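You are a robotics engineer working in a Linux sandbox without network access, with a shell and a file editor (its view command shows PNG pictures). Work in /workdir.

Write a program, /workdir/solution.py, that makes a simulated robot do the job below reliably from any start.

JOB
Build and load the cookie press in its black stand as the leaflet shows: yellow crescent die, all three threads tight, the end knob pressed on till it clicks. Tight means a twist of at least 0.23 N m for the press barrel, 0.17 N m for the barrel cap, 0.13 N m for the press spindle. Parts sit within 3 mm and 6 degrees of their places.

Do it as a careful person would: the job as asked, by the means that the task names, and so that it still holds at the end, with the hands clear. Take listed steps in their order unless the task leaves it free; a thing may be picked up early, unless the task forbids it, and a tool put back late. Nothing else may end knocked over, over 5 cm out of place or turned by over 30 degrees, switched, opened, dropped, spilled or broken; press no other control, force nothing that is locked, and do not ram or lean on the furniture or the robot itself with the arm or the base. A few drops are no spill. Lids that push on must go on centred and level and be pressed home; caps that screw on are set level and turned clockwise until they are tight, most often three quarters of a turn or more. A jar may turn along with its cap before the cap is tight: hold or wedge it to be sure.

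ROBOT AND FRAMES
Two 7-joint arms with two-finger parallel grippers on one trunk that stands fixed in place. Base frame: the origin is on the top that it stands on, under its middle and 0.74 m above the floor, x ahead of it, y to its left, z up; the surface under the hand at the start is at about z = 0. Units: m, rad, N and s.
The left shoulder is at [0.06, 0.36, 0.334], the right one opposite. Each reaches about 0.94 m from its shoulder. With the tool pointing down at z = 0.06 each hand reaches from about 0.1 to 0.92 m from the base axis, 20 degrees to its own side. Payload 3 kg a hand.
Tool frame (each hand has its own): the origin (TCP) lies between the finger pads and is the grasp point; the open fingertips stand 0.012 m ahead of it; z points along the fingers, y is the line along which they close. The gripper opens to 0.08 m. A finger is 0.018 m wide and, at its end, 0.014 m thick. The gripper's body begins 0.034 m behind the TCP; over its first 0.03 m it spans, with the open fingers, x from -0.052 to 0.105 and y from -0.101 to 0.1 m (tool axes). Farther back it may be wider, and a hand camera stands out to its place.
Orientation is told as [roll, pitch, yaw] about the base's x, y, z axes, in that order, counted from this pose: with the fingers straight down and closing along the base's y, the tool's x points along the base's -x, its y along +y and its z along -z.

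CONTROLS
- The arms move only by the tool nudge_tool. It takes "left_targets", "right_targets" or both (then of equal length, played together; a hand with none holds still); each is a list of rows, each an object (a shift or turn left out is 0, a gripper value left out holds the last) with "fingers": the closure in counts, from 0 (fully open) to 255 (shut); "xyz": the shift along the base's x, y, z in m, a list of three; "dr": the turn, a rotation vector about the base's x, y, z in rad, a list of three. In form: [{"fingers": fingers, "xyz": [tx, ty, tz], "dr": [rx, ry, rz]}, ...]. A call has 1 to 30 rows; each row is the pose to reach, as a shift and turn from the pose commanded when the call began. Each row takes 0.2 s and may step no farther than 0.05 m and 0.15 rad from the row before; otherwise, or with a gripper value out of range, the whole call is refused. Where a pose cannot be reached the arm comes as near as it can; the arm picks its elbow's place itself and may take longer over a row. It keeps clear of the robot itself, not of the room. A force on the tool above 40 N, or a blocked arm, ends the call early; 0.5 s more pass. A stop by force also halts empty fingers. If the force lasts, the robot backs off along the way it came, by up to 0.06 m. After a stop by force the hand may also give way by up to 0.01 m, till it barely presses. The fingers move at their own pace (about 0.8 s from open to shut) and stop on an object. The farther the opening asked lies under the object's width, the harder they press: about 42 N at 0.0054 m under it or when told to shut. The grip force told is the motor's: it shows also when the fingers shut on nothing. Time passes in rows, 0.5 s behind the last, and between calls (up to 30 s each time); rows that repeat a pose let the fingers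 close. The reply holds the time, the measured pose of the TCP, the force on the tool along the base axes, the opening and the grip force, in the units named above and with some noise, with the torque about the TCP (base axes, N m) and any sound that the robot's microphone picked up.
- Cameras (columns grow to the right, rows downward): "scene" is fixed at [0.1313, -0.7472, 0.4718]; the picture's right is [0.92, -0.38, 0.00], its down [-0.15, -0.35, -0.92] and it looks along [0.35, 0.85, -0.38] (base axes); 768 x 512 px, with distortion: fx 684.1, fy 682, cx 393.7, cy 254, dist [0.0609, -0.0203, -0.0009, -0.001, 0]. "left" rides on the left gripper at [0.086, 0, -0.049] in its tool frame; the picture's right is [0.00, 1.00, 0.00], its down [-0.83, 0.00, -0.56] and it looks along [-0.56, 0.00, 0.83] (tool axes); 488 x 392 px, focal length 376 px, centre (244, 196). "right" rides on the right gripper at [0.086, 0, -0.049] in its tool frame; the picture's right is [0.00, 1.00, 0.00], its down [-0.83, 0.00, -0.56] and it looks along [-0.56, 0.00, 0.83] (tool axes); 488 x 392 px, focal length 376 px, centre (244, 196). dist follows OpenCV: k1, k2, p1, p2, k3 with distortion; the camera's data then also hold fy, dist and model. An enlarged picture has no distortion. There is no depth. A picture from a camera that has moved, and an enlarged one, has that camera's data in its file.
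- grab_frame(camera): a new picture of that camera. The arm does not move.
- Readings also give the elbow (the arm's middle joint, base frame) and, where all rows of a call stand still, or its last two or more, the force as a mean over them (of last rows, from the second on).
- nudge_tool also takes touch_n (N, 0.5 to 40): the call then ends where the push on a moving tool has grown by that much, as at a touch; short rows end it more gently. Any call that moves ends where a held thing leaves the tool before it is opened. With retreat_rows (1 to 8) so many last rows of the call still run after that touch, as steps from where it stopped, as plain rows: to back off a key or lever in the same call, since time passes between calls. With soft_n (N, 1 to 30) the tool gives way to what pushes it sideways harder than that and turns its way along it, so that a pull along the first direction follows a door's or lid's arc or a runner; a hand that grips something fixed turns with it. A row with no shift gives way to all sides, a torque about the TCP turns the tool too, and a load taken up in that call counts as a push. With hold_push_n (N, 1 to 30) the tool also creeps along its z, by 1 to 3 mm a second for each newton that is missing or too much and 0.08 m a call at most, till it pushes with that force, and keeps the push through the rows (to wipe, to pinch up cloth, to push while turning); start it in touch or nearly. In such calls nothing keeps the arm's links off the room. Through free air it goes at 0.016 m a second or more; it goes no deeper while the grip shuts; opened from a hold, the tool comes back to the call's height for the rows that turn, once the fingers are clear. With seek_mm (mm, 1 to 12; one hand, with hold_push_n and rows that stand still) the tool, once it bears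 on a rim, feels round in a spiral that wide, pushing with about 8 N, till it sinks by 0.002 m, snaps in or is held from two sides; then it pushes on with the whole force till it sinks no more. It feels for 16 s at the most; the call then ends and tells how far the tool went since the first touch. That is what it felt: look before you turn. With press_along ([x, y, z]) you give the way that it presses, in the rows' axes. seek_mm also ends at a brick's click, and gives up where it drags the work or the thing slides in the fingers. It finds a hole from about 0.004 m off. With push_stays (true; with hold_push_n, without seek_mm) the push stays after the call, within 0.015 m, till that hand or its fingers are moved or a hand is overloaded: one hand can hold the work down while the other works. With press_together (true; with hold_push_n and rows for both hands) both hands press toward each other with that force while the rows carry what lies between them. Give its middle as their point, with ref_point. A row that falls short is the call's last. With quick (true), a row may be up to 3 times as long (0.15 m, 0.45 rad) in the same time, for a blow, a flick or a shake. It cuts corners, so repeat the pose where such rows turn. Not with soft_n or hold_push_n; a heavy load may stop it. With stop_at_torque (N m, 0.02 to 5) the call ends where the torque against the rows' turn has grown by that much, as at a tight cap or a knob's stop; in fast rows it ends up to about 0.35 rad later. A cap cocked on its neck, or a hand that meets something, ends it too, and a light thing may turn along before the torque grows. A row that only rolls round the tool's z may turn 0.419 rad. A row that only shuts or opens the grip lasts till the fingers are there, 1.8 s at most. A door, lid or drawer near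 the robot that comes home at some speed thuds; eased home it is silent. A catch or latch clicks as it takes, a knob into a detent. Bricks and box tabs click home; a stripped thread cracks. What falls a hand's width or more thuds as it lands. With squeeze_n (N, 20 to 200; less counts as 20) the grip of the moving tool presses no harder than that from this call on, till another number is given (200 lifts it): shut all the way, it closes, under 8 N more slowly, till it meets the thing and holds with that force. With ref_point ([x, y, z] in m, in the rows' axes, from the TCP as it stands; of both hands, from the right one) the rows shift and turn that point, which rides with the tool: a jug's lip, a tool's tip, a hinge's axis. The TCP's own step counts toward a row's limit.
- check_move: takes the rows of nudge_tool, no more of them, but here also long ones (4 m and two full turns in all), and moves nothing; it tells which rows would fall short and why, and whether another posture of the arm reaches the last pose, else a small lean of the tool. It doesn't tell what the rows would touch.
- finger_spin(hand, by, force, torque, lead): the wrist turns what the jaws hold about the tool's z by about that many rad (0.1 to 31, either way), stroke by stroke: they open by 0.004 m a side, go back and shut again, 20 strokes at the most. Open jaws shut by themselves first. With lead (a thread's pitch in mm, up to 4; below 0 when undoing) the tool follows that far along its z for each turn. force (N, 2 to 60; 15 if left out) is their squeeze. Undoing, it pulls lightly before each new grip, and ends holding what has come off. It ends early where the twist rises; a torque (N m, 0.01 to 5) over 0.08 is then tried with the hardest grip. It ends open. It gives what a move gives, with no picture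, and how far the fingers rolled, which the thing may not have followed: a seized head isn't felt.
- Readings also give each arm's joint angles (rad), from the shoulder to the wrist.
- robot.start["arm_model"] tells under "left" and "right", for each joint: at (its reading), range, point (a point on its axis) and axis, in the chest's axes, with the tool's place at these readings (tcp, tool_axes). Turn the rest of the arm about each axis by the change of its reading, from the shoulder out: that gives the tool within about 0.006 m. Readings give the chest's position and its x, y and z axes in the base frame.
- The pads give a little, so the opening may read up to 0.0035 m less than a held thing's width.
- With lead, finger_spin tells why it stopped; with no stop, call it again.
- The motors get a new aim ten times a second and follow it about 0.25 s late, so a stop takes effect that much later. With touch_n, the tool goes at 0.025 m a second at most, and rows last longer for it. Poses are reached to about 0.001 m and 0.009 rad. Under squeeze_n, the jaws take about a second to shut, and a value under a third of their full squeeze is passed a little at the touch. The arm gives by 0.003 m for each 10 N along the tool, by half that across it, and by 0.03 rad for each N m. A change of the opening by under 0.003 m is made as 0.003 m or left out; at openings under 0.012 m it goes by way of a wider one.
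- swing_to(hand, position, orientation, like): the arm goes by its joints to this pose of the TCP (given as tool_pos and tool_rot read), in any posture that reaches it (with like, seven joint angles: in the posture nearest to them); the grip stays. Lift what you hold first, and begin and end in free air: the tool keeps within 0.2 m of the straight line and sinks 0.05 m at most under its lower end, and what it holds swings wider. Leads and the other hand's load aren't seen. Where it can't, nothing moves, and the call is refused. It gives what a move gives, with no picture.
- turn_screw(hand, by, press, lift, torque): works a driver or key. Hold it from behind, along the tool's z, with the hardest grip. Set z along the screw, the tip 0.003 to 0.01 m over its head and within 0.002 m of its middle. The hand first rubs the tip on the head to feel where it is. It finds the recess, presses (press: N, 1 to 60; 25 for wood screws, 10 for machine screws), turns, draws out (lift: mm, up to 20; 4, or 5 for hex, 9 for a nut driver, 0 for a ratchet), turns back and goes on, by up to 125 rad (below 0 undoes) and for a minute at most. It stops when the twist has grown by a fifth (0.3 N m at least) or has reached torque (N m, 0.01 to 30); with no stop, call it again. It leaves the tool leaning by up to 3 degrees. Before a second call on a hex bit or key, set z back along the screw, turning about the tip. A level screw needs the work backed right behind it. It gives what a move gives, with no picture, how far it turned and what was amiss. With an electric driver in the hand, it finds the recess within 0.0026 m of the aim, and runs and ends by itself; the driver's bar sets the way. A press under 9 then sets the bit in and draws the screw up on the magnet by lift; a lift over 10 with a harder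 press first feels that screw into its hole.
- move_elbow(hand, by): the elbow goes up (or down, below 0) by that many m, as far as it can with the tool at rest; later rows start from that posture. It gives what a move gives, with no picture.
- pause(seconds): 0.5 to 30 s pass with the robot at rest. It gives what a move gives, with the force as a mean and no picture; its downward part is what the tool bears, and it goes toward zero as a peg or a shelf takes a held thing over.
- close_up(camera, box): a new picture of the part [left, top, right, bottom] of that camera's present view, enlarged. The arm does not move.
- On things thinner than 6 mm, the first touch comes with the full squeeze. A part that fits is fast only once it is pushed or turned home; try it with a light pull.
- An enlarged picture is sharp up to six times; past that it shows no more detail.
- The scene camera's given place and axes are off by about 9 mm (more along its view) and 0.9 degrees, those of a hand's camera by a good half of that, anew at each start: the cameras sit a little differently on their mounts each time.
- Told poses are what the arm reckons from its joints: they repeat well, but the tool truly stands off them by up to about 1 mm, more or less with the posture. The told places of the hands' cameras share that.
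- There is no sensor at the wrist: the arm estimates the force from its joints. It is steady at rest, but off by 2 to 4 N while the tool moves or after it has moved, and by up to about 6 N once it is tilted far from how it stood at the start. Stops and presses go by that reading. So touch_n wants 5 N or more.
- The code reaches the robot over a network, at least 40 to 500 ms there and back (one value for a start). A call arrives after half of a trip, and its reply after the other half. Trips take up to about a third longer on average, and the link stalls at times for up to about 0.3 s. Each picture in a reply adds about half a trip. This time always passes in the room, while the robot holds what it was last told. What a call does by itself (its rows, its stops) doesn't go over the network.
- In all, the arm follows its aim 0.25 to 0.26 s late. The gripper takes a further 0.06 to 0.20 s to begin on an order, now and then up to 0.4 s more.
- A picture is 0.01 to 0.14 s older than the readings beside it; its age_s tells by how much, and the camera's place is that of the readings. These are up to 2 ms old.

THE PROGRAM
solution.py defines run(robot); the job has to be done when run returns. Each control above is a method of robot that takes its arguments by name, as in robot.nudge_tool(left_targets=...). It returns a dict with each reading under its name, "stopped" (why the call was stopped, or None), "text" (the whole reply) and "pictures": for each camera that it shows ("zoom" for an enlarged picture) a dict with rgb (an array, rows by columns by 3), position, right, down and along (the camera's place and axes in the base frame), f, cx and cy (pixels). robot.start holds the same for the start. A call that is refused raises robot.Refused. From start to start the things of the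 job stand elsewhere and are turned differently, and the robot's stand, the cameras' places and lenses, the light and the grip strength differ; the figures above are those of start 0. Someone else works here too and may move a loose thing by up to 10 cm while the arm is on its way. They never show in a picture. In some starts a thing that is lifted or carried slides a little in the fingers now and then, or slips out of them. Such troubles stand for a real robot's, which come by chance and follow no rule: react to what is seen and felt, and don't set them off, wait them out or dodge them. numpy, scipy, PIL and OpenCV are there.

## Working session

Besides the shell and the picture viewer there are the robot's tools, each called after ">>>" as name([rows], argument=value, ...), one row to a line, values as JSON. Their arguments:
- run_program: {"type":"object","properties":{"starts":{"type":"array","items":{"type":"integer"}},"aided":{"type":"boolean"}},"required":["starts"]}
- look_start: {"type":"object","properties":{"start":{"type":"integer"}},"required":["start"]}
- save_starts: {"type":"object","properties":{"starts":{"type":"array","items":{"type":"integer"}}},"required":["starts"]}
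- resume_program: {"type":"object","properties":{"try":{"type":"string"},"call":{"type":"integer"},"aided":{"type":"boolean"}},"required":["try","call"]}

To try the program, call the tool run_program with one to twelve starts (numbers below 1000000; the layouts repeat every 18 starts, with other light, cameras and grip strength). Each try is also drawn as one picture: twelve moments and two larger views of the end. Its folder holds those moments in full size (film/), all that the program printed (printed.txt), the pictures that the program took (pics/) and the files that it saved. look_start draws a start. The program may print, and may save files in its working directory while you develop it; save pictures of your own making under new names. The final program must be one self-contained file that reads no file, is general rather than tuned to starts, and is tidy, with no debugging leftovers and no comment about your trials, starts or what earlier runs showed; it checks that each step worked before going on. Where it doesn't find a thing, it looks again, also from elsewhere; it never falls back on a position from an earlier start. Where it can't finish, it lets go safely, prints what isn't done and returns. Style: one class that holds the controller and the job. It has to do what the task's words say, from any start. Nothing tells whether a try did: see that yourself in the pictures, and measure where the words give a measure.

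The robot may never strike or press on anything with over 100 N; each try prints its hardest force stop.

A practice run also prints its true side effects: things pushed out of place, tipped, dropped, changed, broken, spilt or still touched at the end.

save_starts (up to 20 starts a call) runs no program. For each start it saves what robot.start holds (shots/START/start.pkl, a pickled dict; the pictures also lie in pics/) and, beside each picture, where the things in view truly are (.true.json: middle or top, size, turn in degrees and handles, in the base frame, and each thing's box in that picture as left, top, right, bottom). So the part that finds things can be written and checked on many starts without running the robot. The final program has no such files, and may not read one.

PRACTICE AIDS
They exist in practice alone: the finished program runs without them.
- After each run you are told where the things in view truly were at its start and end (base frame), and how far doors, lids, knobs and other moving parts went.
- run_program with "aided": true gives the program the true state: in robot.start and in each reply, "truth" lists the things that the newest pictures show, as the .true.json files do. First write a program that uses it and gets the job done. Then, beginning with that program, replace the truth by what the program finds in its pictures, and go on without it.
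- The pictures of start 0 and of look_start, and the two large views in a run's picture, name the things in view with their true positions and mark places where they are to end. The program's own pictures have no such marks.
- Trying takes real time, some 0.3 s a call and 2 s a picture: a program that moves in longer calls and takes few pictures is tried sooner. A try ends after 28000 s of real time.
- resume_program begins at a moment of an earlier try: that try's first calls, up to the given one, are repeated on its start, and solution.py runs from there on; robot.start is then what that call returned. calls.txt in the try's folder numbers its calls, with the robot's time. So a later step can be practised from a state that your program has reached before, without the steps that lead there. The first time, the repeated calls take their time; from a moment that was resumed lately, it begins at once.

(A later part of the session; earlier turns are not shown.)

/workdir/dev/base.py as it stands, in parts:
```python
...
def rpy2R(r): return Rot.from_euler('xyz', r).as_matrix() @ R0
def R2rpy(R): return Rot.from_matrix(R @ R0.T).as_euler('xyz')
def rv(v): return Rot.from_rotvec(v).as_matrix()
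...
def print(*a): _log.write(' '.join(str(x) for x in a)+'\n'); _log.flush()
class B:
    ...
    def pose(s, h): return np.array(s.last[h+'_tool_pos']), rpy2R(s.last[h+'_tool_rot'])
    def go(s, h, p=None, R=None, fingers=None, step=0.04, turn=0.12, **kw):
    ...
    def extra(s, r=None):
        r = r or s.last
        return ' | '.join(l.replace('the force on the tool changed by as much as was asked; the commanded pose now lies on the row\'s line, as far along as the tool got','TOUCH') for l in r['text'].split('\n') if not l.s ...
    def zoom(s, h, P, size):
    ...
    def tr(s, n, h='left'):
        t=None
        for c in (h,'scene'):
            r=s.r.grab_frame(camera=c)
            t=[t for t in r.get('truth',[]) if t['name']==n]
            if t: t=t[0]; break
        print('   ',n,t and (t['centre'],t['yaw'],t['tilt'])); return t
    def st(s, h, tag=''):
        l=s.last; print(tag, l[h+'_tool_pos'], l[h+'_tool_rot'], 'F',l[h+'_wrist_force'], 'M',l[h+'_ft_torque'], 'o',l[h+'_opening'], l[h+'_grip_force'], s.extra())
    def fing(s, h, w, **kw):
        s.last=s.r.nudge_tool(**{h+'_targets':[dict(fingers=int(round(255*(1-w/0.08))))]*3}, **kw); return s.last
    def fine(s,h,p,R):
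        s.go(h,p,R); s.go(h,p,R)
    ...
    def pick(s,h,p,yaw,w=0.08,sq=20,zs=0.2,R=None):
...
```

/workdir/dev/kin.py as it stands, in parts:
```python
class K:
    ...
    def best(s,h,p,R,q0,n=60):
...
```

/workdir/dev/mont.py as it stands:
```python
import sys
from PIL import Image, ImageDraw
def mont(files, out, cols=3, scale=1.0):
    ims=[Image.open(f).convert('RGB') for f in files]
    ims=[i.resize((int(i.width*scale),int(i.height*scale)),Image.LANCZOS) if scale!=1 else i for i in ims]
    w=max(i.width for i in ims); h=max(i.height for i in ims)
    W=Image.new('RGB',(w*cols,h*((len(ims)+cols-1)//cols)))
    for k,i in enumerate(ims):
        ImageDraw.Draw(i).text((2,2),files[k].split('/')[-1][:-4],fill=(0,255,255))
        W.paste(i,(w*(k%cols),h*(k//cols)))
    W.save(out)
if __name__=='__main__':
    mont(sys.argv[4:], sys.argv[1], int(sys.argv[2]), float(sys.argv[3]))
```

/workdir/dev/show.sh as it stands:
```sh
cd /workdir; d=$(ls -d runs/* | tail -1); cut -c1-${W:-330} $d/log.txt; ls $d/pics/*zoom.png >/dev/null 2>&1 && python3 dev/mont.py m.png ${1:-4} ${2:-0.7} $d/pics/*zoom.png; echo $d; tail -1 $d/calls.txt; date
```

```bash
cd /workdir
cat >> dev/base.py <<'EOF'
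    def swing(s,h,p,R):
        q=s.k.best(h,p,R,np.array(s.last[h+'_joint angles'])); t=s.last['clock']
        s.last=s.r.swing_to(hand=h,position=list(p),orientation=list(R2rpy(R)),like=list(q))
        print('swing',q.round(2),s.last[h+'_joint angles'],round(s.last['clock']-t,1),s.extra())
EOF
cat dev/base.py dev/kin.py > solution.py; cat >> solution.py <<'EOF'
def run(robot):
    b = B(robot); b.last=robot.pause(seconds=0.5)
    b.k=K(dict(pickle.loads(bytes.fromhex(AM))))
    S = np.array([0.28,-0.07,0.0]); h='left'; R=rpy2R([0,0,0])
    def cam(z=0.02,sz=0.12): b.zoom(h,S+[0,0,z],sz)
    b.go(h,S+[0,0,0.2]); b.go(h,None,R)
    b.go(h,[0.31,0.143,0.2]); b.fine(h,[0.31,0.143,0.1],R); b.go(h,[0.31,0.143,0.056],R)
    for w in (0.045,0.039,0.0355,0.032):
        b.fing(h,w); b.st(h,w); b.last=robot.pause(seconds=1); b.st(h,w)
    b.go(h,[0.31,0.143,0.22],step=0.02); b.st(h,'lift')
    b.go(h,S+[0,0,0.22],R,step=0.02); b.fine(h,S+[0,0,0.175],R); cam(0.13); b.st(h); b.tr('dough log')
    b.go(h,S+[0,0,0.115],R,step=0.004,touch_n=6); b.st(h,'touch')
    b.go(h,b.pose(h)[0]+[0,0,0.001]); b.fing(h,0.05); b.st(h,'open');b.go(h,S+[0,0,0.22]); cam(0.06); b.tr('dough log')
    b.swing(h,[0.35,0.3,0.35],R)
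    h='right'
    a=np.array([0,-np.sin(0.26),np.cos(0.26)]); Rp=rv([0.26,0,0])@rpy2R([0,0,3.14]); p=np.array([0.255,-0.417,0.024])+a*0.021
    b.fing(h,0.04)
    b.swing(h,[0.3,-0.44,0.25],rpy2R([0,0,1.6]))
    b.swing(h,p+a*0.1,Rp); b.st(h)
    b.fine(h,p+a*0.04,Rp); b.go(h,p,Rp); b.st(h,'at');b.fing(h,0,squeeze_n=20); b.st(h,'grip'); b.go(h,p+a*0.1,step=0.02);b.st(h,'lift')
    b.swing(h,[0.3,-0.44,0.25],rpy2R([0,0,1.6]))
    b.swing(h,S+[0,0,0.22],R); b.fine(h,S+[0,0,0.165],R); cam(0.12); b.tr('press piston',h)
    b.go(h,S+[0,0,0.11],R,step=0.004,touch_n=6); b.st(h,'touch'); cam(0.1)
    b.go(h,b.pose(h)[0]+[0,0,0.001]); b.fing(h,0.03); b.st(h,'open');b.go(h,S+[0,0,0.22]); cam(0.08); b.tr('press piston',h)
    b.swing(h,[0.35,-0.4,0.35],R); h='left'
    b.swing(h,[0.3,0.0,0.3],R);b.swing(h,[0.17,-0.182,0.25],R)
    b.pick(h,[0.170,-0.182,0.026],0,zs=0.2,R=rv([0,-0.21,0])@R)
    b.go(h,None,R); b.go(h,S+[0,0,0.2],R); b.fine(h,S+[0,0,0.14],R); cam(0.11); b.tr('barrel cap',h)
    b.go(h,S+[0,0,0.10],R,step=0.003,touch_n=6); b.st(h,'touch'); cam(0.1); b.tr('barrel cap',h)
    for i in range(2):
        b.last=robot.finger_spin(hand=h,by=25,force=20,torque=0.27,lead=2); b.st(h,'spin'); b.tr('barrel cap',h)
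    cam(0.1)
    b.go(h,S+[0,0,0.25]); b.go(h,None,R)
    b.pick(h,[0.31,-0.36,0.095],0,w=0.05,zs=0.27)
    b.go(h,S+[0,0,0.27],R); b.fine(h,S+[0,0,0.235],R); cam(0.15);b.tr('press spindle',h)
    b.go(h,S+[0,0,0.19],R,step=0.003,touch_n=6); b.st(h,'touch'); cam(0.15);b.tr('press spindle',h)
    for i in range(3):
        b.last=robot.finger_spin(hand=h,by=25,force=20,torque=0.21,lead=2); b.st(h,'spin'); b.tr('press spindle',h)
    cam(0.18)
EOF
python3 -c "
import pickle
d=pickle.load(open('shots/3/start.pkl','rb'))
open('dev/am.py','w').write('AM=%r\n'%pickle.dumps({k:d[k] for k in ('arm_model','chest position')}).hex())"; cat dev/am.py >> solution.py
```

```text
(no output)
```

>>> resume_program(try="006_start3", call=63, aided=true)

```text
start 3: the program crashed; ended at 220 s after 30 calls; force stops 0; side effects: none; picture: runs/008_start3/film.png
truly, at the start (base frame, m): nose ring middle [0.344, 0.008, 0.01], turned 130.0 degrees; crescent die middle [0.185, 0.13, 0.018], turned -94.0 degrees; dough log middle [0.31, 0.143, 0.034], turned 176.0 degrees; press piston middle [0.255, -0.417, 0.024], turned -9.0 degrees; cross handle middle [0.281, -0.156, 0.015], turned 149.0 degrees; press barrel middle [0.275, 0.209, 0.056], turned -94.0 degrees; barrel cap middle [0.171, -0.182, 0.02], turned -85.0 degrees; press spindle middle [0.31, -0.36, 0.063], turned -90.0 degrees; end knob middle [0.365, -0.184, 0.012], turned -173.0 degrees; cookie press leaflet middle [0.523, 0.025, 0.133], turned -84.0 degrees; spindle board middle [0.27, -0.275, 0.019], turned -90.0 degrees
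truly, at the end (base frame, m): nose ring middle [0.28, -0.07, 0.016], turned 152.0 degrees; crescent die middle [0.279, -0.07, 0.011], turned -92.0 degrees; dough log middle [0.282, -0.071, 0.039], turned 176.0 degrees; press piston middle [0.255, -0.417, 0.024], turned -9.0 degrees; cross handle middle [0.281, -0.156, 0.015], turned 149.0 degrees; press barrel middle [0.28, -0.07, 0.06], turned -100.0 degrees; barrel cap middle [0.171, -0.182, 0.02], turned -85.0 degrees; press spindle middle [0.31, -0.36, 0.063], turned -90.0 degrees; end knob middle [0.365, -0.184, 0.012], turned -173.0 degrees; spindle board middle [0.27, -0.275, 0.019], turned -90.0 degrees; upper bearing block middle [0.343, 0.355, 0.019], turned -90.0 degrees; middle bearing block middle [0.275, 0.355, 0.021], turned -90.0 degrees; thumb nut middle [0.41, 0.32, 0.008], turned -90.0 degrees; upper bearing block middle [0.343, 0.425, 0.019], turned -90.0 degrees; middle bearing block middle [0.275, 0.425, 0.021], turned -90.0 degrees; dough chute middle [0.42, 0.43, 0.017], turned -90.0 degrees
Traceback (most recent call last):
  File "solution.py", line 125, in run
    b.swing(h,p+a*0.1,Rp); b.st(h)
    ~~~~~~~^^^^^^^^^^^^^^
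  File "solution.py", line 74, in swing
    s.last=s.r.swing_to(hand=h,position=list(p),orientation=list(R2rpy(R)),like=list(q))
                                                                                ~~~~^^^
TypeError: 'NoneType' object is not iterable
```

```bash
bash /workdir/dev/show.sh
```

```text
0.045 [0.31, 0.1436, 0.0561] [0.003, 0.005, -0.002] F [0.3, 2.3, 1.4] M [-0.3, -0.02, 0.08] o 0.0449 0.0 
0.045 [0.31, 0.1436, 0.0561] [0.003, 0.005, -0.002] F [0.2, 2.4, 1.4] M [-0.29, -0.01, 0.06] o 0.0449 0.0 
0.039 [0.31, 0.1436, 0.0561] [0.003, 0.005, -0.002] F [0.3, 2.3, 1.4] M [-0.29, -0.01, 0.08] o 0.0386 0.1 
0.039 [0.31, 0.1436, 0.0561] [0.003, 0.005, -0.002] F [0.3, 2.4, 1.4] M [-0.31, 0.01, 0.07] o 0.0386 0.0 
0.0355 [0.31, 0.1436, 0.0561] [0.003, 0.005, -0.002] F [0.3, 2.4, 1.3] M [-0.33, 0.02, 0.07] o 0.0359 0.1 
0.0355 [0.31, 0.1436, 0.0561] [0.003, 0.005, -0.002] F [0.3, 2.3, 1.3] M [-0.29, 0.0, 0.08] o 0.0359 0.1 
0.032 [0.31, 0.1436, 0.0561] [0.003, 0.005, -0.002] F [0.2, 2.3, 1.4] M [-0.28, -0.01, 0.06] o 0.032 1.2 stopped in row 3 (left hand): the held thing left the tool; the commanded pose is now the measured one
0.032 [0.31, 0.1436, 0.0561] [0.003, 0.005, -0.002] F [0.3, 2.3, 1.2] M [-0.29, 0.01, 0.07] o 0.032 0.6 
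lift [0.3094, 0.1437, 0.2203] [0.003, 0.005, -0.002] F [0.5, 1.3, -0.4] M [-0.2, 0.08, -0.09] o 0.032 1.2 
 [0.2798, -0.0702, 0.1753] [-0.005, 0.005, 0.0] F [1.0, -0.4, -0.1] M [-0.03, 0.09, -0.13] o 0.032 1.0 
    dough log ([0.279, -0.071, 0.153], 176.0, 1)
touch [0.2809, -0.0706, 0.1199] [0.002, 0.0, -0.002] F [-0.7, 0.5, 0.7] M [-0.23, -0.06, 0.05] o 0.032 1.5 stopped in row 16 (left hand): TOUCH
open [0.2808, -0.0706, 0.1205] [0.002, 0.0, -0.002] F [-0.1, 0.5, 0.2] M [-0.16, -0.02, 0.01] o 0.0499 0.0 
    dough log ([0.282, -0.071, 0.039], 176.0, 0)
swing [-0.54 -1.04  0.6   2.72  0.52  1.4  -0.3 ] [-0.506, -1.021, 0.583, 2.723, 0.501, 1.377, -0.278] 2.5 
swing [ 0.48 -1.29 -0.88  2.99 -0.85  1.39 -1.24] [0.513, -1.316, -0.901, 2.981, -0.874, 1.422, -1.218] 2.3 
runs/008_start3
93 219.5 s swing_to
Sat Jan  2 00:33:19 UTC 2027
```

View /workdir/m.png

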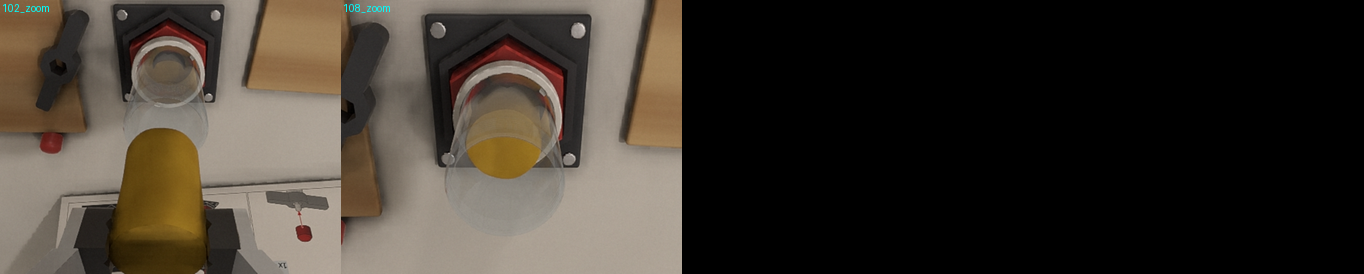

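```bash
cd /workdir
cat dev/base.py dev/kin.py dev/am.py > solution.py; cat >> solution.py <<'EOF'
def run(robot):
    b = B(robot); b.last=robot.pause(seconds=0.5)
    b.k=K(dict(pickle.loads(bytes.fromhex(AM))))
    S = np.array([0.28,-0.07,0.0]); h='right'; R=rpy2R([0,0,0])
    def cam(z=0.02,sz=0.12): b.zoom(h,S+[0,0,z],sz)
    a=np.array([0,-np.sin(0.26),np.cos(0.26)]); Rp=rv([0.26,0,0])@rpy2R([0,0.6,0]); p=np.array([0.255,-0.417,0.024])+a*0.012
    b.swing(h,[0.3,-0.42,0.2],rpy2R([0,0.6,0]))
    b.swing(h,p+a*0.08,Rp); b.st(h)
    b.fine(h,p+a*0.04,Rp); b.go(h,p,Rp); b.st(h,'at');b.fing(h,0,squeeze_n=20); b.st(h,'grip'); b.go(h,p+a*0.08,step=0.02);b.st(h,'lift')
    b.go(h,[0.25,-0.25,0.12],rpy2R([0,0.6,0]));b.st(h); b.go(h,[0.25,-0.25,0.05]); b.go(h,[0.25,-0.25,0.03],step=0.004,touch_n=6); b.st(h,'touch')
    b.fing(h,0.04); b.go(h,[0.26,-0.25,0.2]); t=b.tr('press piston',h)
    b.swing(h,[0.35,-0.45,0.35],rpy2R([0,0.3,0])); h='left'
    b.swing(h,[0.3,0.0,0.3],R);b.swing(h,[0.25,-0.25,0.25],R)
    b.pick(h,np.array(t['centre'])+[0,0,0.022],0,w=0.04)
    b.swing(h,S+[0,0,0.22],R); b.fine(h,S+[0,0,0.165],R); cam(0.12); b.tr('press piston',h)
    b.go(h,S+[0,0,0.11],R,step=0.004,touch_n=6); b.st(h,'touch'); cam(0.1)
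    b.go(h,b.pose(h)[0]+[0,0,0.001]); b.fing(h,0.03); b.st(h,'open');b.go(h,S+[0,0,0.22]); cam(0.08); b.tr('press piston',h)
    b.pick(h,[0.170,-0.182,0.024],0,zs=0.2,R=rv([0,-0.21,0])@R)
    b.go(h,None,R); b.go(h,S+[0,0,0.2],R); b.fine(h,S+[0,0,0.14],R); cam(0.11); b.tr('barrel cap',h)
    b.go(h,S+[0,0,0.10],R,step=0.003,touch_n=6); b.st(h,'touch'); cam(0.1); b.tr('barrel cap',h)
    for i in range(2):
        b.last=robot.finger_spin(hand=h,by=25,force=20,torque=0.27,lead=2); b.st(h,'spin'); b.tr('barrel cap',h)
    cam(0.1)
    b.go(h,S+[0,0,0.25]); b.go(h,None,R)
    b.pick(h,[0.31,-0.36,0.095],0,w=0.05,zs=0.27)
    b.go(h,S+[0,0,0.27],R); b.fine(h,S+[0,0,0.235],R); cam(0.15);b.tr('press spindle',h)
    b.go(h,S+[0,0,0.19],R,step=0.003,touch_n=6); b.st(h,'touch'); cam(0.15);b.tr('press spindle',h)
    for i in range(3):
        b.last=robot.finger_spin(hand=h,by=25,force=20,torque=0.21,lead=2); b.st(h,'spin'); b.tr('press spindle',h)
    cam(0.18)
EOF
```

```text
(no output)
```

>>> resume_program(try="008_start3", call=93, aided=true)

```text
start 3: the program crashed; ended at 243 s after 17 calls; force stops 0; side effects: none; picture: runs/009_start3/film.png
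truly, at the start (base frame, m): nose ring middle [0.344, 0.008, 0.01], turned 130.0 degrees; crescent die middle [0.185, 0.13, 0.018], turned -94.0 degrees; dough log middle [0.31, 0.143, 0.034], turned 176.0 degrees; press piston middle [0.255, -0.417, 0.024], turned -9.0 degrees; cross handle middle [0.281, -0.156, 0.015], turned 149.0 degrees; press barrel middle [0.275, 0.209, 0.056], turned -94.0 degrees; barrel cap middle [0.171, -0.182, 0.02], turned -85.0 degrees; press spindle middle [0.31, -0.36, 0.063], turned -90.0 degrees; end knob middle [0.365, -0.184, 0.012], turned -173.0 degrees; cookie press leaflet middle [0.523, 0.025, 0.133], turned -84.0 degrees; spindle board middle [0.27, -0.275, 0.019], turned -90.0 degrees
truly, at the end (base frame, m): nose ring middle [0.28, -0.07, 0.016], turned 152.0 degrees; crescent die middle [0.279, -0.07, 0.011], turned -92.0 degrees; dough log middle [0.282, -0.071, 0.039], turned 176.0 degrees; press piston middle [0.251, -0.25, 0.028], turned -14.0 degrees; cross handle middle [0.283, -0.155, 0.015], turned 150.0 degrees; press barrel middle [0.28, -0.07, 0.06], turned -100.0 degrees; barrel cap middle [0.173, -0.182, 0.02], turned -85.0 degrees; press spindle middle [0.317, -0.358, 0.063], turned -84.0 degrees; end knob middle [0.366, -0.184, 0.013], turned -173.0 degrees; cookie press leaflet middle [0.523, 0.025, 0.133], turned -84.0 degrees; flower die middle [0.179, 0.045, 0.018], turned -94.0 degrees; die board middle [0.23, 0.127, 0.008], turned -94.0 degrees; star die middle [0.19, 0.215, 0.018], turned -94.0 degrees; spindle board middle [0.273, -0.274, 0.019], turned -89.0 degrees; thumb nut middle [0.41, 0.32, 0.008], turned -90.0 degrees
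Traceback (most recent call last):
  File "solution.py", line 120, in run
    b.swing(h,[0.3,0.0,0.3],R);b.swing(h,[0.25,-0.25,0.25],R)
                               ~~~~~~~^^^^^^^^^^^^^^^^^^^^^^^
  File "solution.py", line 74, in swing
    s.last=s.r.swing_to(hand=h,position=list(p),orientation=list(R2rpy(R)),like=list(q))
           ~~~~~~~~~~~~^^^^^^^^^^^^^^^^^^^^^^^^^^^^^^^^^^^^^^^^^^^^^^^^^^^^^^^^^^^^^^^^^
Refused: it found no way there; nothing moved
```

```bash
bash /workdir/dev/show.sh
```

```text
swing [ 0.58 -0.44 -0.78  2.75 -0.34  1.36  0.13] [0.576, -0.44, -0.777, 2.749, -0.344, 1.361, 0.127] 2.6 
swing [ 0.95 -1.07 -1.61  2.79 -0.92  1.53  0.33] [0.951, -0.995, -1.604, 2.793, -0.887, 1.475, 0.291] 2.1 
 [0.2549, -0.441, 0.1125] [0.316, 0.576, 0.178] F [2.2, 1.1, 1.6] M [-0.09, -0.02, 0.22] o 0.0402 0.0 
at [0.2554, -0.4199, 0.036] [0.327, 0.562, 0.185] F [-2.0, 0.1, 6.5] M [0.22, -0.47, 0.19] o 0.0402 0.1 
grip [0.2547, -0.4205, 0.036] [0.318, 0.569, 0.173] F [-1.0, -1.1, 1.5] M [0.21, -0.11, 0.19] o 0.0148 18.5 
lift [0.2553, -0.4404, 0.1128] [0.314, 0.574, 0.169] F [1.2, 0.3, 0.3] M [-0.17, 0.09, 0.12] o 0.0148 18.6 
 [0.25, -0.2496, 0.1196] [0.005, 0.605, 0.007] F [1.8, -0.2, 0.8] M [0.04, -0.08, 0.01] o 0.0148 18.8 
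touch [0.2492, -0.2503, 0.0398] [0.0, 0.608, 0.004] F [0.8, -0.2, 0.9] M [-0.16, 0.0, 0.12] o 0.0148 18.5 stopped in row 4 (right hand): TOUCH
    press piston ([0.251, -0.25, 0.028], -14.0, 0)
swing [ 0.9  -1.04 -0.88  2.5  -0.61  1.77  0.43] [0.869, -1.011, -0.869, 2.501, -0.592, 1.745, 0.398] 1.9 
swing [-0.4  -0.99  1.18  2.41  0.91  1.37  0.28] [-0.367, -0.935, 1.173, 2.423, 0.871, 1.325, 0.311] 1.9 
runs/009_start3
109 242.6 s swing_to
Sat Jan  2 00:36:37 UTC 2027
```

View /workdir/m.png

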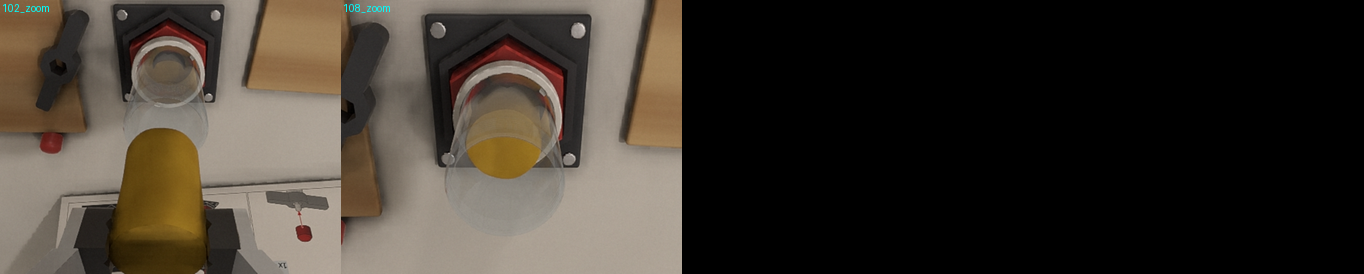

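```bash
cd /workdir && python3 - <<'EOF'
s=open('solution.py').read()
i=s.index("    a=np.array([0,-np.sin(0.26)"); j=s.index("    b.pick(h,np.array(t['centre'])")
s=s[:i]+"""    b.swing(h,[0.2,-0.75,0.4],rpy2R([0,0,-1.0])); h='left'; t={'centre':[0.251,-0.25,0.028]}
    for yaw in (0,-0.5,-1,-1.5):
        r=robot.check_move(left_targets=[dict(xyz=list(np.array([0.25,-0.25,0.25])-b.pose(h)[0]),dr=[0,0,yaw])]); print(yaw,r['text'])
"""+s[j:]
s=s.replace("[0,0,0.022],0,w=0.04)","[0,0,0.022],-1.3,w=0.04)").replace("b.pick(h,[0.170,-0.182,0.024],0,zs=0.2,R=rv([0,-0.21,0])@R)","b.pick(h,[0.172,-0.182,0.024],0,zs=0.2,R=rv([0,-0.21,0])@rpy2R([0,0,-1.57]))").replace("b.go(h,None,R); b.go(h,S+[0,0,0.2],R); b.fine(h,S+[0,0,0.14],R)","b.go(h,S+[0,0,0.2],R); b.fine(h,S+[0,0,0.14],R)").replace("[0.31,-0.36,0.095],0,","[0.317,-0.358,0.095],-1.3,")
open('solution.py','w').write(s)
EOF
```

```text
(no output)
```

>>> resume_program(try="009_start3", call=109, aided=true)

```text
start 3: the program ran to its end; ended at 421 s after 69 calls; force stops 0; side effects: none; picture: runs/010_start3/film.png
truly, at the start (base frame, m): nose ring middle [0.344, 0.008, 0.01], turned 130.0 degrees; crescent die middle [0.185, 0.13, 0.018], turned -94.0 degrees; dough log middle [0.31, 0.143, 0.034], turned 176.0 degrees; press piston middle [0.255, -0.417, 0.024], turned -9.0 degrees; cross handle middle [0.281, -0.156, 0.015], turned 149.0 degrees; press barrel middle [0.275, 0.209, 0.056], turned -94.0 degrees; barrel cap middle [0.171, -0.182, 0.02], turned -85.0 degrees; press spindle middle [0.31, -0.36, 0.063], turned -90.0 degrees; end knob middle [0.365, -0.184, 0.012], turned -173.0 degrees; cookie press leaflet middle [0.523, 0.025, 0.133], turned -84.0 degrees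; spindle board middle [0.27, -0.275, 0.019], turned -90.0 degrees
truly, at the end (base frame, m): nose ring middle [0.28, -0.07, 0.016], turned 152.0 degrees; crescent die middle [0.279, -0.069, 0.011], turned -92.0 degrees; dough log middle [0.282, -0.071, 0.039], turned 176.0 degrees; press piston middle [0.28, -0.07, 0.085], turned 61.0 degrees; cross handle middle [0.333, -0.125, 0.013], turned 175.0 degrees; press barrel middle [0.28, -0.07, 0.06], turned -109.0 degrees; barrel cap middle [0.28, -0.07, 0.111], turned 117.0 degrees; end knob middle [0.366, -0.184, 0.013], turned -173.0 degrees; flower die middle [0.179, 0.045, 0.018], turned -94.0 degrees; cookie press leaflet middle [0.523, 0.025, 0.133], turned -84.0 degrees; die board middle [0.23, 0.127, 0.008], turned -94.0 degrees; spindle board middle [0.273, -0.274, 0.019], turned -89.0 degrees; star die middle [0.19, 0.215, 0.018], turned -94.0 degrees; thumb nut middle [0.41, 0.32, 0.008], turned -90.0 degrees
```

```bash
cd /workdir; d=$(ls -d runs/* | tail -1); cut -c1-300 $d/log.txt; python3 dev/mont.py m.png 4 0.7 $(ls $d/pics/*zoom.png | tail -n +3); tail -1 $d/calls.txt
```

```text
swing [ 0.22 -1.13 -0.98  2.27 -0.85  1.68  0.53] [0.192, -1.091, -0.974, 2.278, -0.827, 1.653, 0.506] 2.7 
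0 every row is in reach
-0.5 every row is in reach
-1 every row is in reach
-1.5 every row is in reach
at [0.2508, -0.2503, 0.0495] [0.0, 0.0, -1.3] F [0.7, 0.1, 1.9] M [-0.06, 0.08, 0.14] o 0.041 0.0 
gripped [0.251, -0.2503, 0.0493] [0.0, -0.001, -1.3] F [0.6, 0.1, 2.0] M [-0.06, 0.1, 0.12] o 0.014 19.9 
lifted [0.251, -0.2504, 0.2003] [0.0, -0.001, -1.3] F [0.0, 0.1, -1.4] M [0.06, 0.09, -0.14] o 0.014 19.4 
swing [-0.46 -0.68  1.51  2.36  0.84  1.02  0.51] [-0.463, -0.651, 1.517, 2.365, 0.805, 0.997, 0.522] 2.3 
    press piston ([0.279, -0.071, 0.144], 61.0, 0)
touch [0.28, -0.0698, 0.1199] [0.0, -0.002, 0.003] F [0.5, 0.6, 2.4] M [-0.12, 0.03, 0.09] o 0.014 19.2 stopped in row 13 (left hand): TOUCH
open [0.2797, -0.0698, 0.1206] [0.0, 0.005, 0.002] F [0.7, 1.2, 0.1] M [-0.2, 0.04, 0.0] o 0.03 0.1 
    press piston ([0.28, -0.07, 0.085], 61.0, 0)
at [0.1718, -0.1816, 0.0244] [0.207, 0.003, -1.571] F [0.4, 1.3, 1.3] M [-0.1, 0.0, -0.06] o 0.08 0.1 
gripped [0.1715, -0.1819, 0.0242] [0.207, 0.003, -1.571] F [1.3, 1.0, 1.2] M [-0.07, 0.1, -0.06] o 0.0554 17.4 
lifted [0.1715, -0.1819, 0.2007] [0.208, 0.0, -1.571] F [2.2, 1.0, -0.2] M [-0.1, 0.17, -0.06] o 0.0554 16.8 
    barrel cap ([0.279, -0.071, 0.136], 5.0, 0)
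touch [0.2797, -0.07, 0.1254] [0.005, 0.0, 0.0] F [0.4, 1.0, 0.7] M [0.0, 0.11, 0.0] o 0.0554 17.4 stopped in row 7 (left hand): TOUCH
    barrel cap ([0.279, -0.071, 0.122], 5.0, 1)
spin [0.2793, -0.0696, 0.1208] [-0.005, 0.011, 2.091] F [1.0, 0.5, 1.7] M [-0.11, 0.08, 0.04] o 0.0702 0.1 fingers rolled: 19.897 | strokes: 7
    barrel cap ([0.28, -0.07, 0.112], -55.0, 0)
spin [0.2795, -0.0691, 0.119] [0.003, -0.005, -1.355] F [1.9, -0.8, 0.3] M [-0.07, 0.23, 0.05] o 0.0698 0.1 fingers rolled: 3.211 | strokes: 4 | stopped: the twist at the wrist rose to the torque asked for
    barrel cap ([0.28, -0.07, 0.111], 117.0, 0)
at [0.3176, -0.3568, 0.0951] [-0.004, 0.005, -1.295] F [-0.2, 0.7, 0.6] M [-0.18, -0.09, 0.14] o 0.0495 0.1 
gripped [0.3174, -0.3571, 0.095] [-0.002, 0.005, -1.295] F [0.9, 0.3, -0.2] M [-0.09, 0.01, 0.11] o 0.0226 18.1 
lifted [0.3168, -0.3575, 0.2699] [-0.001, 0.007, -1.295] F [1.8, 0.7, -1.8] M [-0.1, 0.2, -0.03] o 0.0226 17.5 
    press spindle ([0.2, -0.246, 0.013], -103.0, 90)
touch [0.2802, -0.0704, 0.19] [0.002, -0.001, 0.0] F [0.8, 0.4, 1.5] M [-0.04, 0.09, 0.22] o 0.0 20.8 
    press spindle ([0.2, -0.246, 0.013], -103.0, 90)
spin [0.2801, -0.0704, 0.1901] [0.002, -0.001, 0.0] F [0.8, 0.3, 1.5] M [-0.06, 0.1, 0.21] o 0.0 20.1 fingers rolled: 0.0 | strokes: 0 | stopped: the jaws are shut, and hold nothing
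    press spindle ([0.2, -0.246, 0.013], -103.0, 90)
spin [0.2801, -0.0704, 0.1901] [0.002, -0.001, 0.0] F [0.7, 0.4, 1.6] M [-0.06, 0.09, 0.21] o 0.0 20.5 fingers rolled: 0.0 | strokes: 0 | stopped: the jaws are shut, and hold nothing
    press spindle ([0.2, -0.246, 0.013], -103.0, 90)
spin [0.2801, -0.0704, 0.1901] [0.002, -0.001, 0.0] F [0.7, 0.4, 1.5] M [-0.06, 0.08, 0.2] o 0.0 20.7 fingers rolled: 0.0 | strokes: 0 | stopped: the jaws are shut, and hold nothing
    press spindle ([0.2, -0.246, 0.013], -103.0, 90)
178 420.9 s close_up
```

View /workdir/m.png

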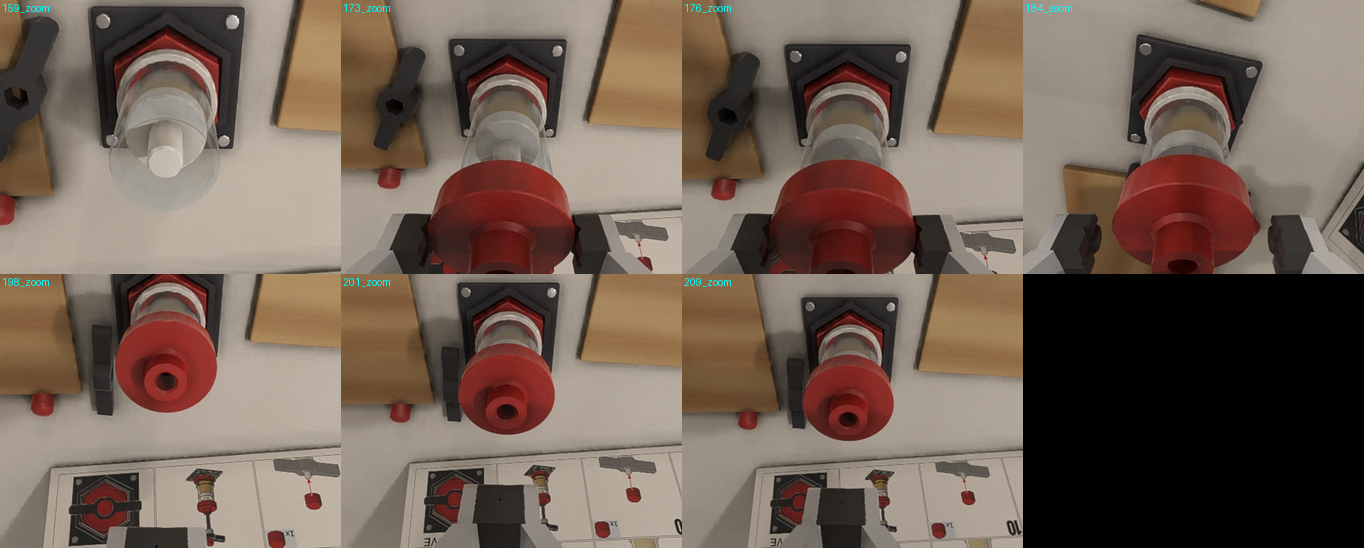

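```bash
cd /workdir
grep -n "finger_spin\|close_up" runs/010_start3/calls.txt | tail -9; python3 - <<'EOF'
s=open('solution.py').read()
i=s.index("    b.swing(h,[0.2,-0.75,0.4]")
s=s[:i]+"""    h='left'
    b.go(h,S+[0,0,0.25]); b.go(h,None,R)
    b.pick(h,[0.317,-0.358,0.095],-1.3,w=0.05,zs=0.24,sq=40)
    b.go(h,S+[0,0,0.24],R,step=0.02,turn=0.1); b.st(h); b.fine(h,S+[0,0,0.225],R); cam(0.15,0.1);b.tr('press spindle',h)
    b.go(h,S+[0,0,0.19],R,step=0.003,touch_n=6); b.st(h,'touch'); cam(0.15,0.1);b.tr('press spindle',h)
    for i in range(4):
        b.last=robot.finger_spin(hand=h,by=25,force=20,torque=0.21,lead=2); b.st(h,'spin'); b.tr('press spindle',h)
        if 'stopped' in b.last['text']: break
    b.go(h,S+[0,0,0.26],R)
    for yaw in (0,-1):
        b.go(h,S+[0,0,0.235],rpy2R([0,0,yaw])); cam(0.215,0.04)
    b.go(h,S+[0.04,0,0.3],rpy2R([0,0.5,0])); cam(0.215,0.04)
"""
open('solution.py','w').write(s)
EOF
```

```text
150:150 354.4 s finger_spin
152:152 388.9 s finger_spin
154:154 389.1 s close_up
167:167 410.2 s close_up
170:170 414.0 s close_up
172:172 416.3 s finger_spin
174:174 418.5 s finger_spin
176:176 420.7 s finger_spin
178:178 420.9 s close_up
```

>>> resume_program(try="010_start3", call=154, aided=true)

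```text
start 3: the program ran to its end; ended at 672 s after 33 calls; force stops 0; side effects: none; picture: runs/011_start3/film.png
truly, at the start (base frame, m): nose ring middle [0.344, 0.008, 0.01], turned 130.0 degrees; crescent die middle [0.185, 0.13, 0.018], turned -94.0 degrees; dough log middle [0.31, 0.143, 0.034], turned 176.0 degrees; press piston middle [0.255, -0.417, 0.024], turned -9.0 degrees; cross handle middle [0.281, -0.156, 0.015], turned 149.0 degrees; press barrel middle [0.275, 0.209, 0.056], turned -94.0 degrees; barrel cap middle [0.171, -0.182, 0.02], turned -85.0 degrees; press spindle middle [0.31, -0.36, 0.063], turned -90.0 degrees; end knob middle [0.365, -0.184, 0.012], turned -173.0 degrees; cookie press leaflet middle [0.523, 0.025, 0.133], turned -84.0 degrees; spindle board middle [0.27, -0.275, 0.019], turned -90.0 degrees
truly, at the end (base frame, m): nose ring middle [0.279, -0.07, 0.016], turned 150.0 degrees; crescent die middle [0.278, -0.07, 0.011], turned -94.0 degrees; dough log middle [0.282, -0.071, 0.039], turned 175.0 degrees; press piston middle [0.28, -0.07, 0.085], turned 60.0 degrees; cross handle middle [0.283, -0.155, 0.015], turned 150.0 degrees; press barrel middle [0.279, -0.07, 0.06], turned -111.0 degrees; barrel cap middle [0.279, -0.07, 0.112], turned 116.0 degrees; press spindle middle [0.279, -0.07, 0.16], turned 13.0 degrees; end knob middle [0.366, -0.184, 0.013], turned -173.0 degrees; cookie press leaflet middle [0.523, 0.025, 0.133], turned -84.0 degrees; flower die middle [0.179, 0.045, 0.018], turned -94.0 degrees; spindle board middle [0.273, -0.274, 0.019], turned -89.0 degrees; die board middle [0.23, 0.127, 0.008], turned -94.0 degrees; star die middle [0.19, 0.215, 0.018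], turned -94.0 degrees
```

```bash
cd /workdir; d=$(ls -d runs/* | tail -1); cut -c1-300 $d/log.txt; python3 dev/mont.py m.png 5 0.7 $(ls $d/pics/*zoom.png | tail -n 5); tail -1 $d/calls.txt
```

```text
at [0.3174, -0.3575, 0.095] [0.007, -0.005, -1.3] F [1.4, 0.5, 2.2] M [-0.04, 0.18, 0.18] o 0.0495 0.0 
gripped [0.3173, -0.3575, 0.0952] [0.005, 0.0, -1.3] F [1.8, 0.0, 0.9] M [0.07, 0.18, 0.15] o 0.0222 37.8 
lifted [0.3168, -0.3581, 0.2395] [0.003, 0.0, -1.3] F [1.8, 0.9, -1.4] M [-0.11, 0.17, -0.01] o 0.0222 37.2 
 [0.28, -0.0706, 0.2404] [0.0, 0.002, 0.002] F [0.4, -0.4, -0.7] M [-0.03, -0.01, -0.04] o 0.0222 37.3 
    press spindle ([0.28, -0.072, 0.193], -10.0, 2)
touch [0.2802, -0.0709, 0.2128] [0.0, 0.0, 0.0] F [0.7, 0.2, 1.7] M [-0.09, 0.09, 0.07] o 0.0222 37.2 stopped in row 7 (left hand): TOUCH
    press spindle ([0.279, -0.072, 0.181], -10.0, 2)
spin [0.2794, -0.0706, 0.2042] [-0.002, 0.009, 1.908] F [0.3, 0.2, 0.0] M [-0.1, 0.05, 0.14] o 0.0351 0.1 fingers rolled: 16.93 | strokes: 6
    press spindle ([0.28, -0.07, 0.164], 101.0, 0)
spin [0.2804, -0.0704, 0.1993] [0.004, 0.002, 1.904] F [0.7, 1.0, 0.6] M [-0.3, 0.01, -0.05] o 0.0351 0.1 fingers rolled: 15.708 | strokes: 6
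    press spindle ([0.28, -0.07, 0.16], 2.0, 0)
spin [0.2815, -0.0706, 0.1971] [0.0, -0.008, -3.066] F [1.5, 1.1, 1.3] M [-0.16, 0.19, -0.02] o 0.0347 0.0 fingers rolled: 10.472 | strokes: 8
    press spindle ([0.28, -0.07, 0.16], 2.0, 0)
spin [0.2803, -0.0704, 0.1952] [-0.005, -0.01, -1.902] F [1.0, 0.9, -0.1] M [-0.19, 0.01, 0.0] o 0.0343 0.1 fingers rolled: 5.917 | strokes: 6 | stopped: the twist at the wrist rose to the torque asked for
    press spindle ([0.279, -0.07, 0.16], 13.0, 0)
187 671.9 s close_up
```

View /workdir/m.png

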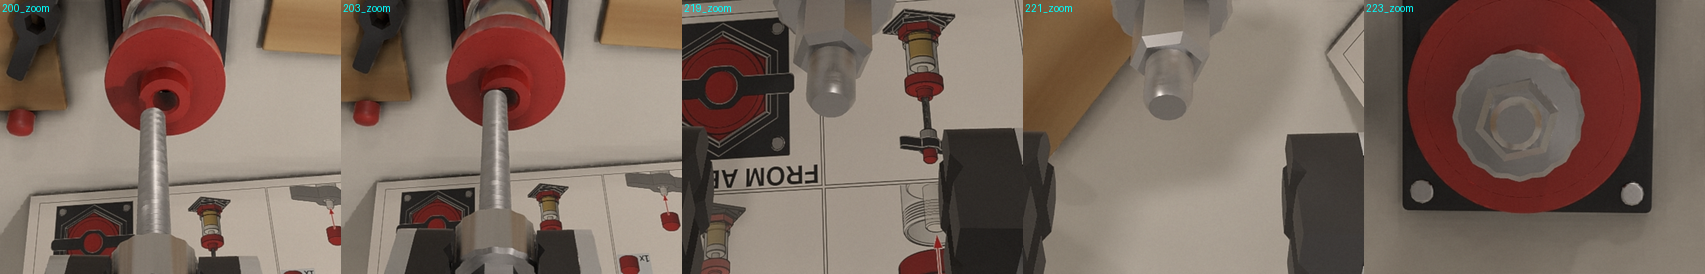

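```bash
cd /workdir
python3 - <<'EOF'
s=open('solution.py').read()
i=s.index("    h='left'\n")
s=s[:i]+"""    h='left'
    b.go(h,[0.285,-0.17,0.3],rpy2R([0,0,-0.52]))
    b.go(h,[0.283,-0.155,0.25],rpy2R([0,0,-0.52]))
    r=b.last
"""
s=s[:i]+"""    h='left'
    b.go(h,[0.26,-0.22,0.3],rpy2R([0,0,-0.52]))
    Rg=rpy2R([0,0,np.radians(150-180-60+60)])
    b.swing(h,[0.4,0.3,0.4],R); h='right'
    b.swing(h,[0.33,-0.3,0.33],rpy2R([0,0,0]))
    Rg=rpy2R([0,0,np.radians(150)])@rv([0,0,0]); Rg=rv([0.0,0,0])@Rg
    ax=np.array([np.cos(np.radians(150)),np.sin(np.radians(150)),0])
    print(b.k.best(h,[0.283,-0.155,0.021],Rg,np.array(b.last[h+'_joint angles'])))
"""
open('solution.py','w').write(s)
EOF
python3 -c "
import numpy as np
# hand body half-length .1 along closing axis; press at (0.28,-0.07), handle (0.283,-0.155), yaw 150
d=np.array([0.28-0.283,-0.07+0.155]); a=np.array([np.cos(np.radians(150)),np.sin(np.radians(150))]); print(d@a, d@[-a[1],a[0]])"
```

```text
0.04509807621135326 -0.0721121593216773
```

```bash
cd /workdir && python3 - <<'EOF'
s=open('solution.py').read()
i=s.index("    h='left'\n")
s=s[:i]+"""    h='left'
    Rg=rpy2R([0,0,np.radians(150)]); off=0.008
    p=np.array([0.283,-0.155,0.021])+Rg[:,0]*off
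    b.swing(h,[0.3,-0.17,0.3],rpy2R([0,0,np.radians(75)]))
    b.swing(h,[p[0],p[1],0.28],Rg); b.go(h,[p[0],p[1],0.28],Rg)
    b.pick(h,p,0,w=0.05,zs=0.26,R=Rg,sq=30)
    Rp=rpy2R([0,0,np.radians(133)]); c=S-Rp[:,0]*-off
    b.go(h,c+[-0.0007,0,0.26],Rp,step=0.02); b.fine(h,c+[-0.0007,0,0.235],Rp); cam(0.21,0.06); b.tr('cross handle')
    b.go(h,c+[-0.0007,0,0.195],Rp,step=0.003,touch_n=6); b.st(h,'touch'); cam(0.205,0.06); b.tr('cross handle')
    b.last=robot.nudge_tool(left_targets=[{}]*10,hold_push_n=10,seek_mm=3); b.st(h,'seek'); b.tr('cross handle')
    b.fing(h,0.05); b.go(h,c+[0,0,0.26]); cam(0.205,0.06); b.tr('cross handle')
    Rk=rv([0,0.49,0])@rpy2R([0,0,0]); a=-Rk[:,2]
    p=np.array([0.366,-0.184,0.013])+a*0.008
    b.go(h,[0.37,-0.18,0.3]);b.swing(h,[0.37,-0.18,0.3],rpy2R([0,0,1.2]));b.swing(h,[0.37,-0.184,0.28],R); b.go(h,[0.37,-0.184,0.28],R)
    b.pick(h,p,0,w=0.04,zs=0.15,R=Rk,sq=30); b.go(h,[0.366,-0.184,0.26],R,step=0.02)
    b.go(h,S+[-0.0007,0,0.26],R,step=0.02); b.fine(h,S+[-0.0007,0,0.24],R); cam(0.22,0.05); b.tr('end knob')
    b.go(h,S+[-0.0007,0,0.21],R,step=0.003,touch_n=6); b.st(h,'touch'); cam(0.22,0.05); b.tr('end knob')
    for f in (10,15,20,28):
        b.last=robot.nudge_tool(left_targets=[{}]*10,hold_push_n=f); b.st(h,'push%d'%f); b.tr('end knob')
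    b.fing(h,0.05); b.go(h,S+[0,0,0.26]); cam(0.21,0.06); b.tr('end knob')
"""
open('solution.py','w').write(s)
EOF
```

```text
(no output)
```

>>> resume_program(try="011_start3", call=187, aided=true)

```text
start 3: the program crashed; ended at 673 s after 2 calls; force stops 0; side effects: none; picture: runs/012_start3/film.png
truly, at the start (base frame, m): nose ring middle [0.344, 0.008, 0.01], turned 130.0 degrees; crescent die middle [0.185, 0.13, 0.018], turned -94.0 degrees; dough log middle [0.31, 0.143, 0.034], turned 176.0 degrees; press piston middle [0.255, -0.417, 0.024], turned -9.0 degrees; cross handle middle [0.281, -0.156, 0.015], turned 149.0 degrees; press barrel middle [0.275, 0.209, 0.056], turned -94.0 degrees; barrel cap middle [0.171, -0.182, 0.02], turned -85.0 degrees; press spindle middle [0.31, -0.36, 0.063], turned -90.0 degrees; end knob middle [0.365, -0.184, 0.012], turned -173.0 degrees; cookie press leaflet middle [0.523, 0.025, 0.133], turned -84.0 degrees; spindle board middle [0.27, -0.275, 0.019], turned -90.0 degrees
truly, at the end (base frame, m): nose ring middle [0.279, -0.07, 0.016], turned 150.0 degrees; crescent die middle [0.278, -0.07, 0.011], turned -94.0 degrees; dough log middle [0.282, -0.071, 0.039], turned 175.0 degrees; press piston middle [0.28, -0.07, 0.085], turned 60.0 degrees; cross handle middle [0.283, -0.155, 0.015], turned 150.0 degrees; press barrel middle [0.279, -0.07, 0.06], turned -111.0 degrees; barrel cap middle [0.279, -0.07, 0.112], turned 116.0 degrees; press spindle middle [0.279, -0.07, 0.16], turned 13.0 degrees; end knob middle [0.366, -0.184, 0.013], turned -173.0 degrees; cookie press leaflet middle [0.523, 0.025, 0.133], turned -84.0 degrees; flower die middle [0.179, 0.045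, 0.018], turned -94.0 degrees; spindle board middle [0.273, -0.274, 0.019], turned -89.0 degrees; die board middle [0.23, 0.127, 0.008], turned -94.0 degrees; star die middle [0.19, 0.215, 0.018], turned -94.0 degrees
Traceback (most recent call last):
  File "solution.py", line 116, in run
    b.swing(h,[0.3,-0.17,0.3],rpy2R([0,0,np.radians(75)]))
    ~~~~~~~^^^^^^^^^^^^^^^^^^^^^^^^^^^^^^^^^^^^^^^^^^^^^^^
  File "solution.py", line 74, in swing
    s.last=s.r.swing_to(hand=h,position=list(p),orientation=list(R2rpy(R)),like=list(q))
           ~~~~~~~~~~~~^^^^^^^^^^^^^^^^^^^^^^^^^^^^^^^^^^^^^^^^^^^^^^^^^^^^^^^^^^^^^^^^^
Refused: it found no way there; nothing moved
```

```bash
cd /workdir; d=$(ls -d runs/* | tail -1); cut -c1-400 $d/log.txt; python3 dev/mont.py m.png 6 0.6 $(ls $d/pics/*zoom.png | tail -n 6); tail -1 $d/calls.txt
```

```text
188 673.0 s pause
```

View /workdir/m.png

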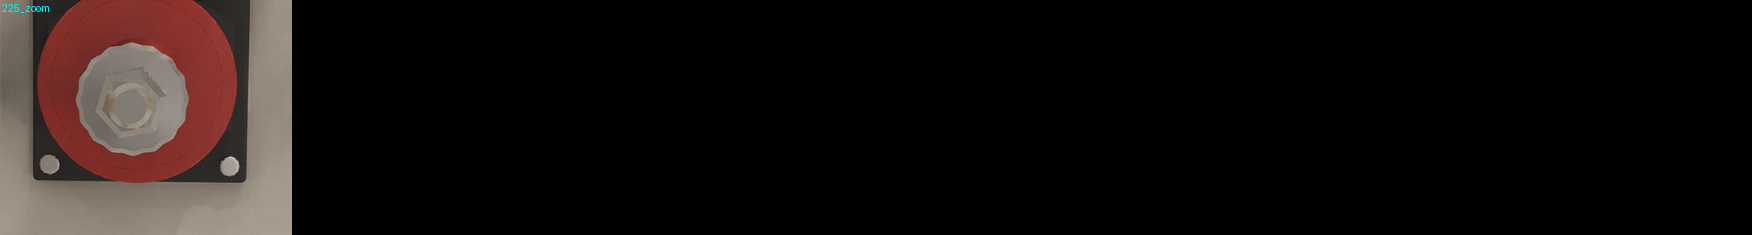

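```bash
cd /workdir && python3 - <<'EOF'
s=open('solution.py').read()
i=s.index("    b.swing(h,[0.3,-0.17,0.3],rpy2R([0,0,np.radians(75)]))"); j=s.index("    b.pick(h,p,0,w=0.05")
s=s[:i]+"""    print(b.last['left_joint angles'],b.last['right_joint angles'],b.last['left_elbow'],b.last['right_elbow'])
    Rq=rpy2R([0,0,np.radians(75)]); q=b.k.best(h,[0.3,-0.17,0.3],Rq,np.array(b.last[h+'_joint angles'])); print(q, b.k.fk(h,q)[2].round(2).tolist())
    for pp,RR,lk in (([0.3,-0.17,0.3],Rq,None),):
        try:
            b.last=robot.swing_to(hand=h,position=pp,orientation=list(R2rpy(RR))); print('ok',b.last['left_joint angles'])
        except robot.Refused as e: print(e)
    b.go(h,[0.3,-0.17,0.3],Rq); print(b.last['left_joint angles'],b.extra())
    b.go(h,[p[0],p[1],0.28],Rg); print(b.last['left_joint angles'],b.extra())
"""+s[j:]
s=s.replace("b.swing(h,[0.37,-0.18,0.3],rpy2R([0,0,1.2]));b.swing(h,[0.37,-0.184,0.28],R);","b.go(h,[0.37,-0.18,0.3],rpy2R([0,0,1.2]));")
open('solution.py','w').write(s)
EOF
```

```text
(no output)
```

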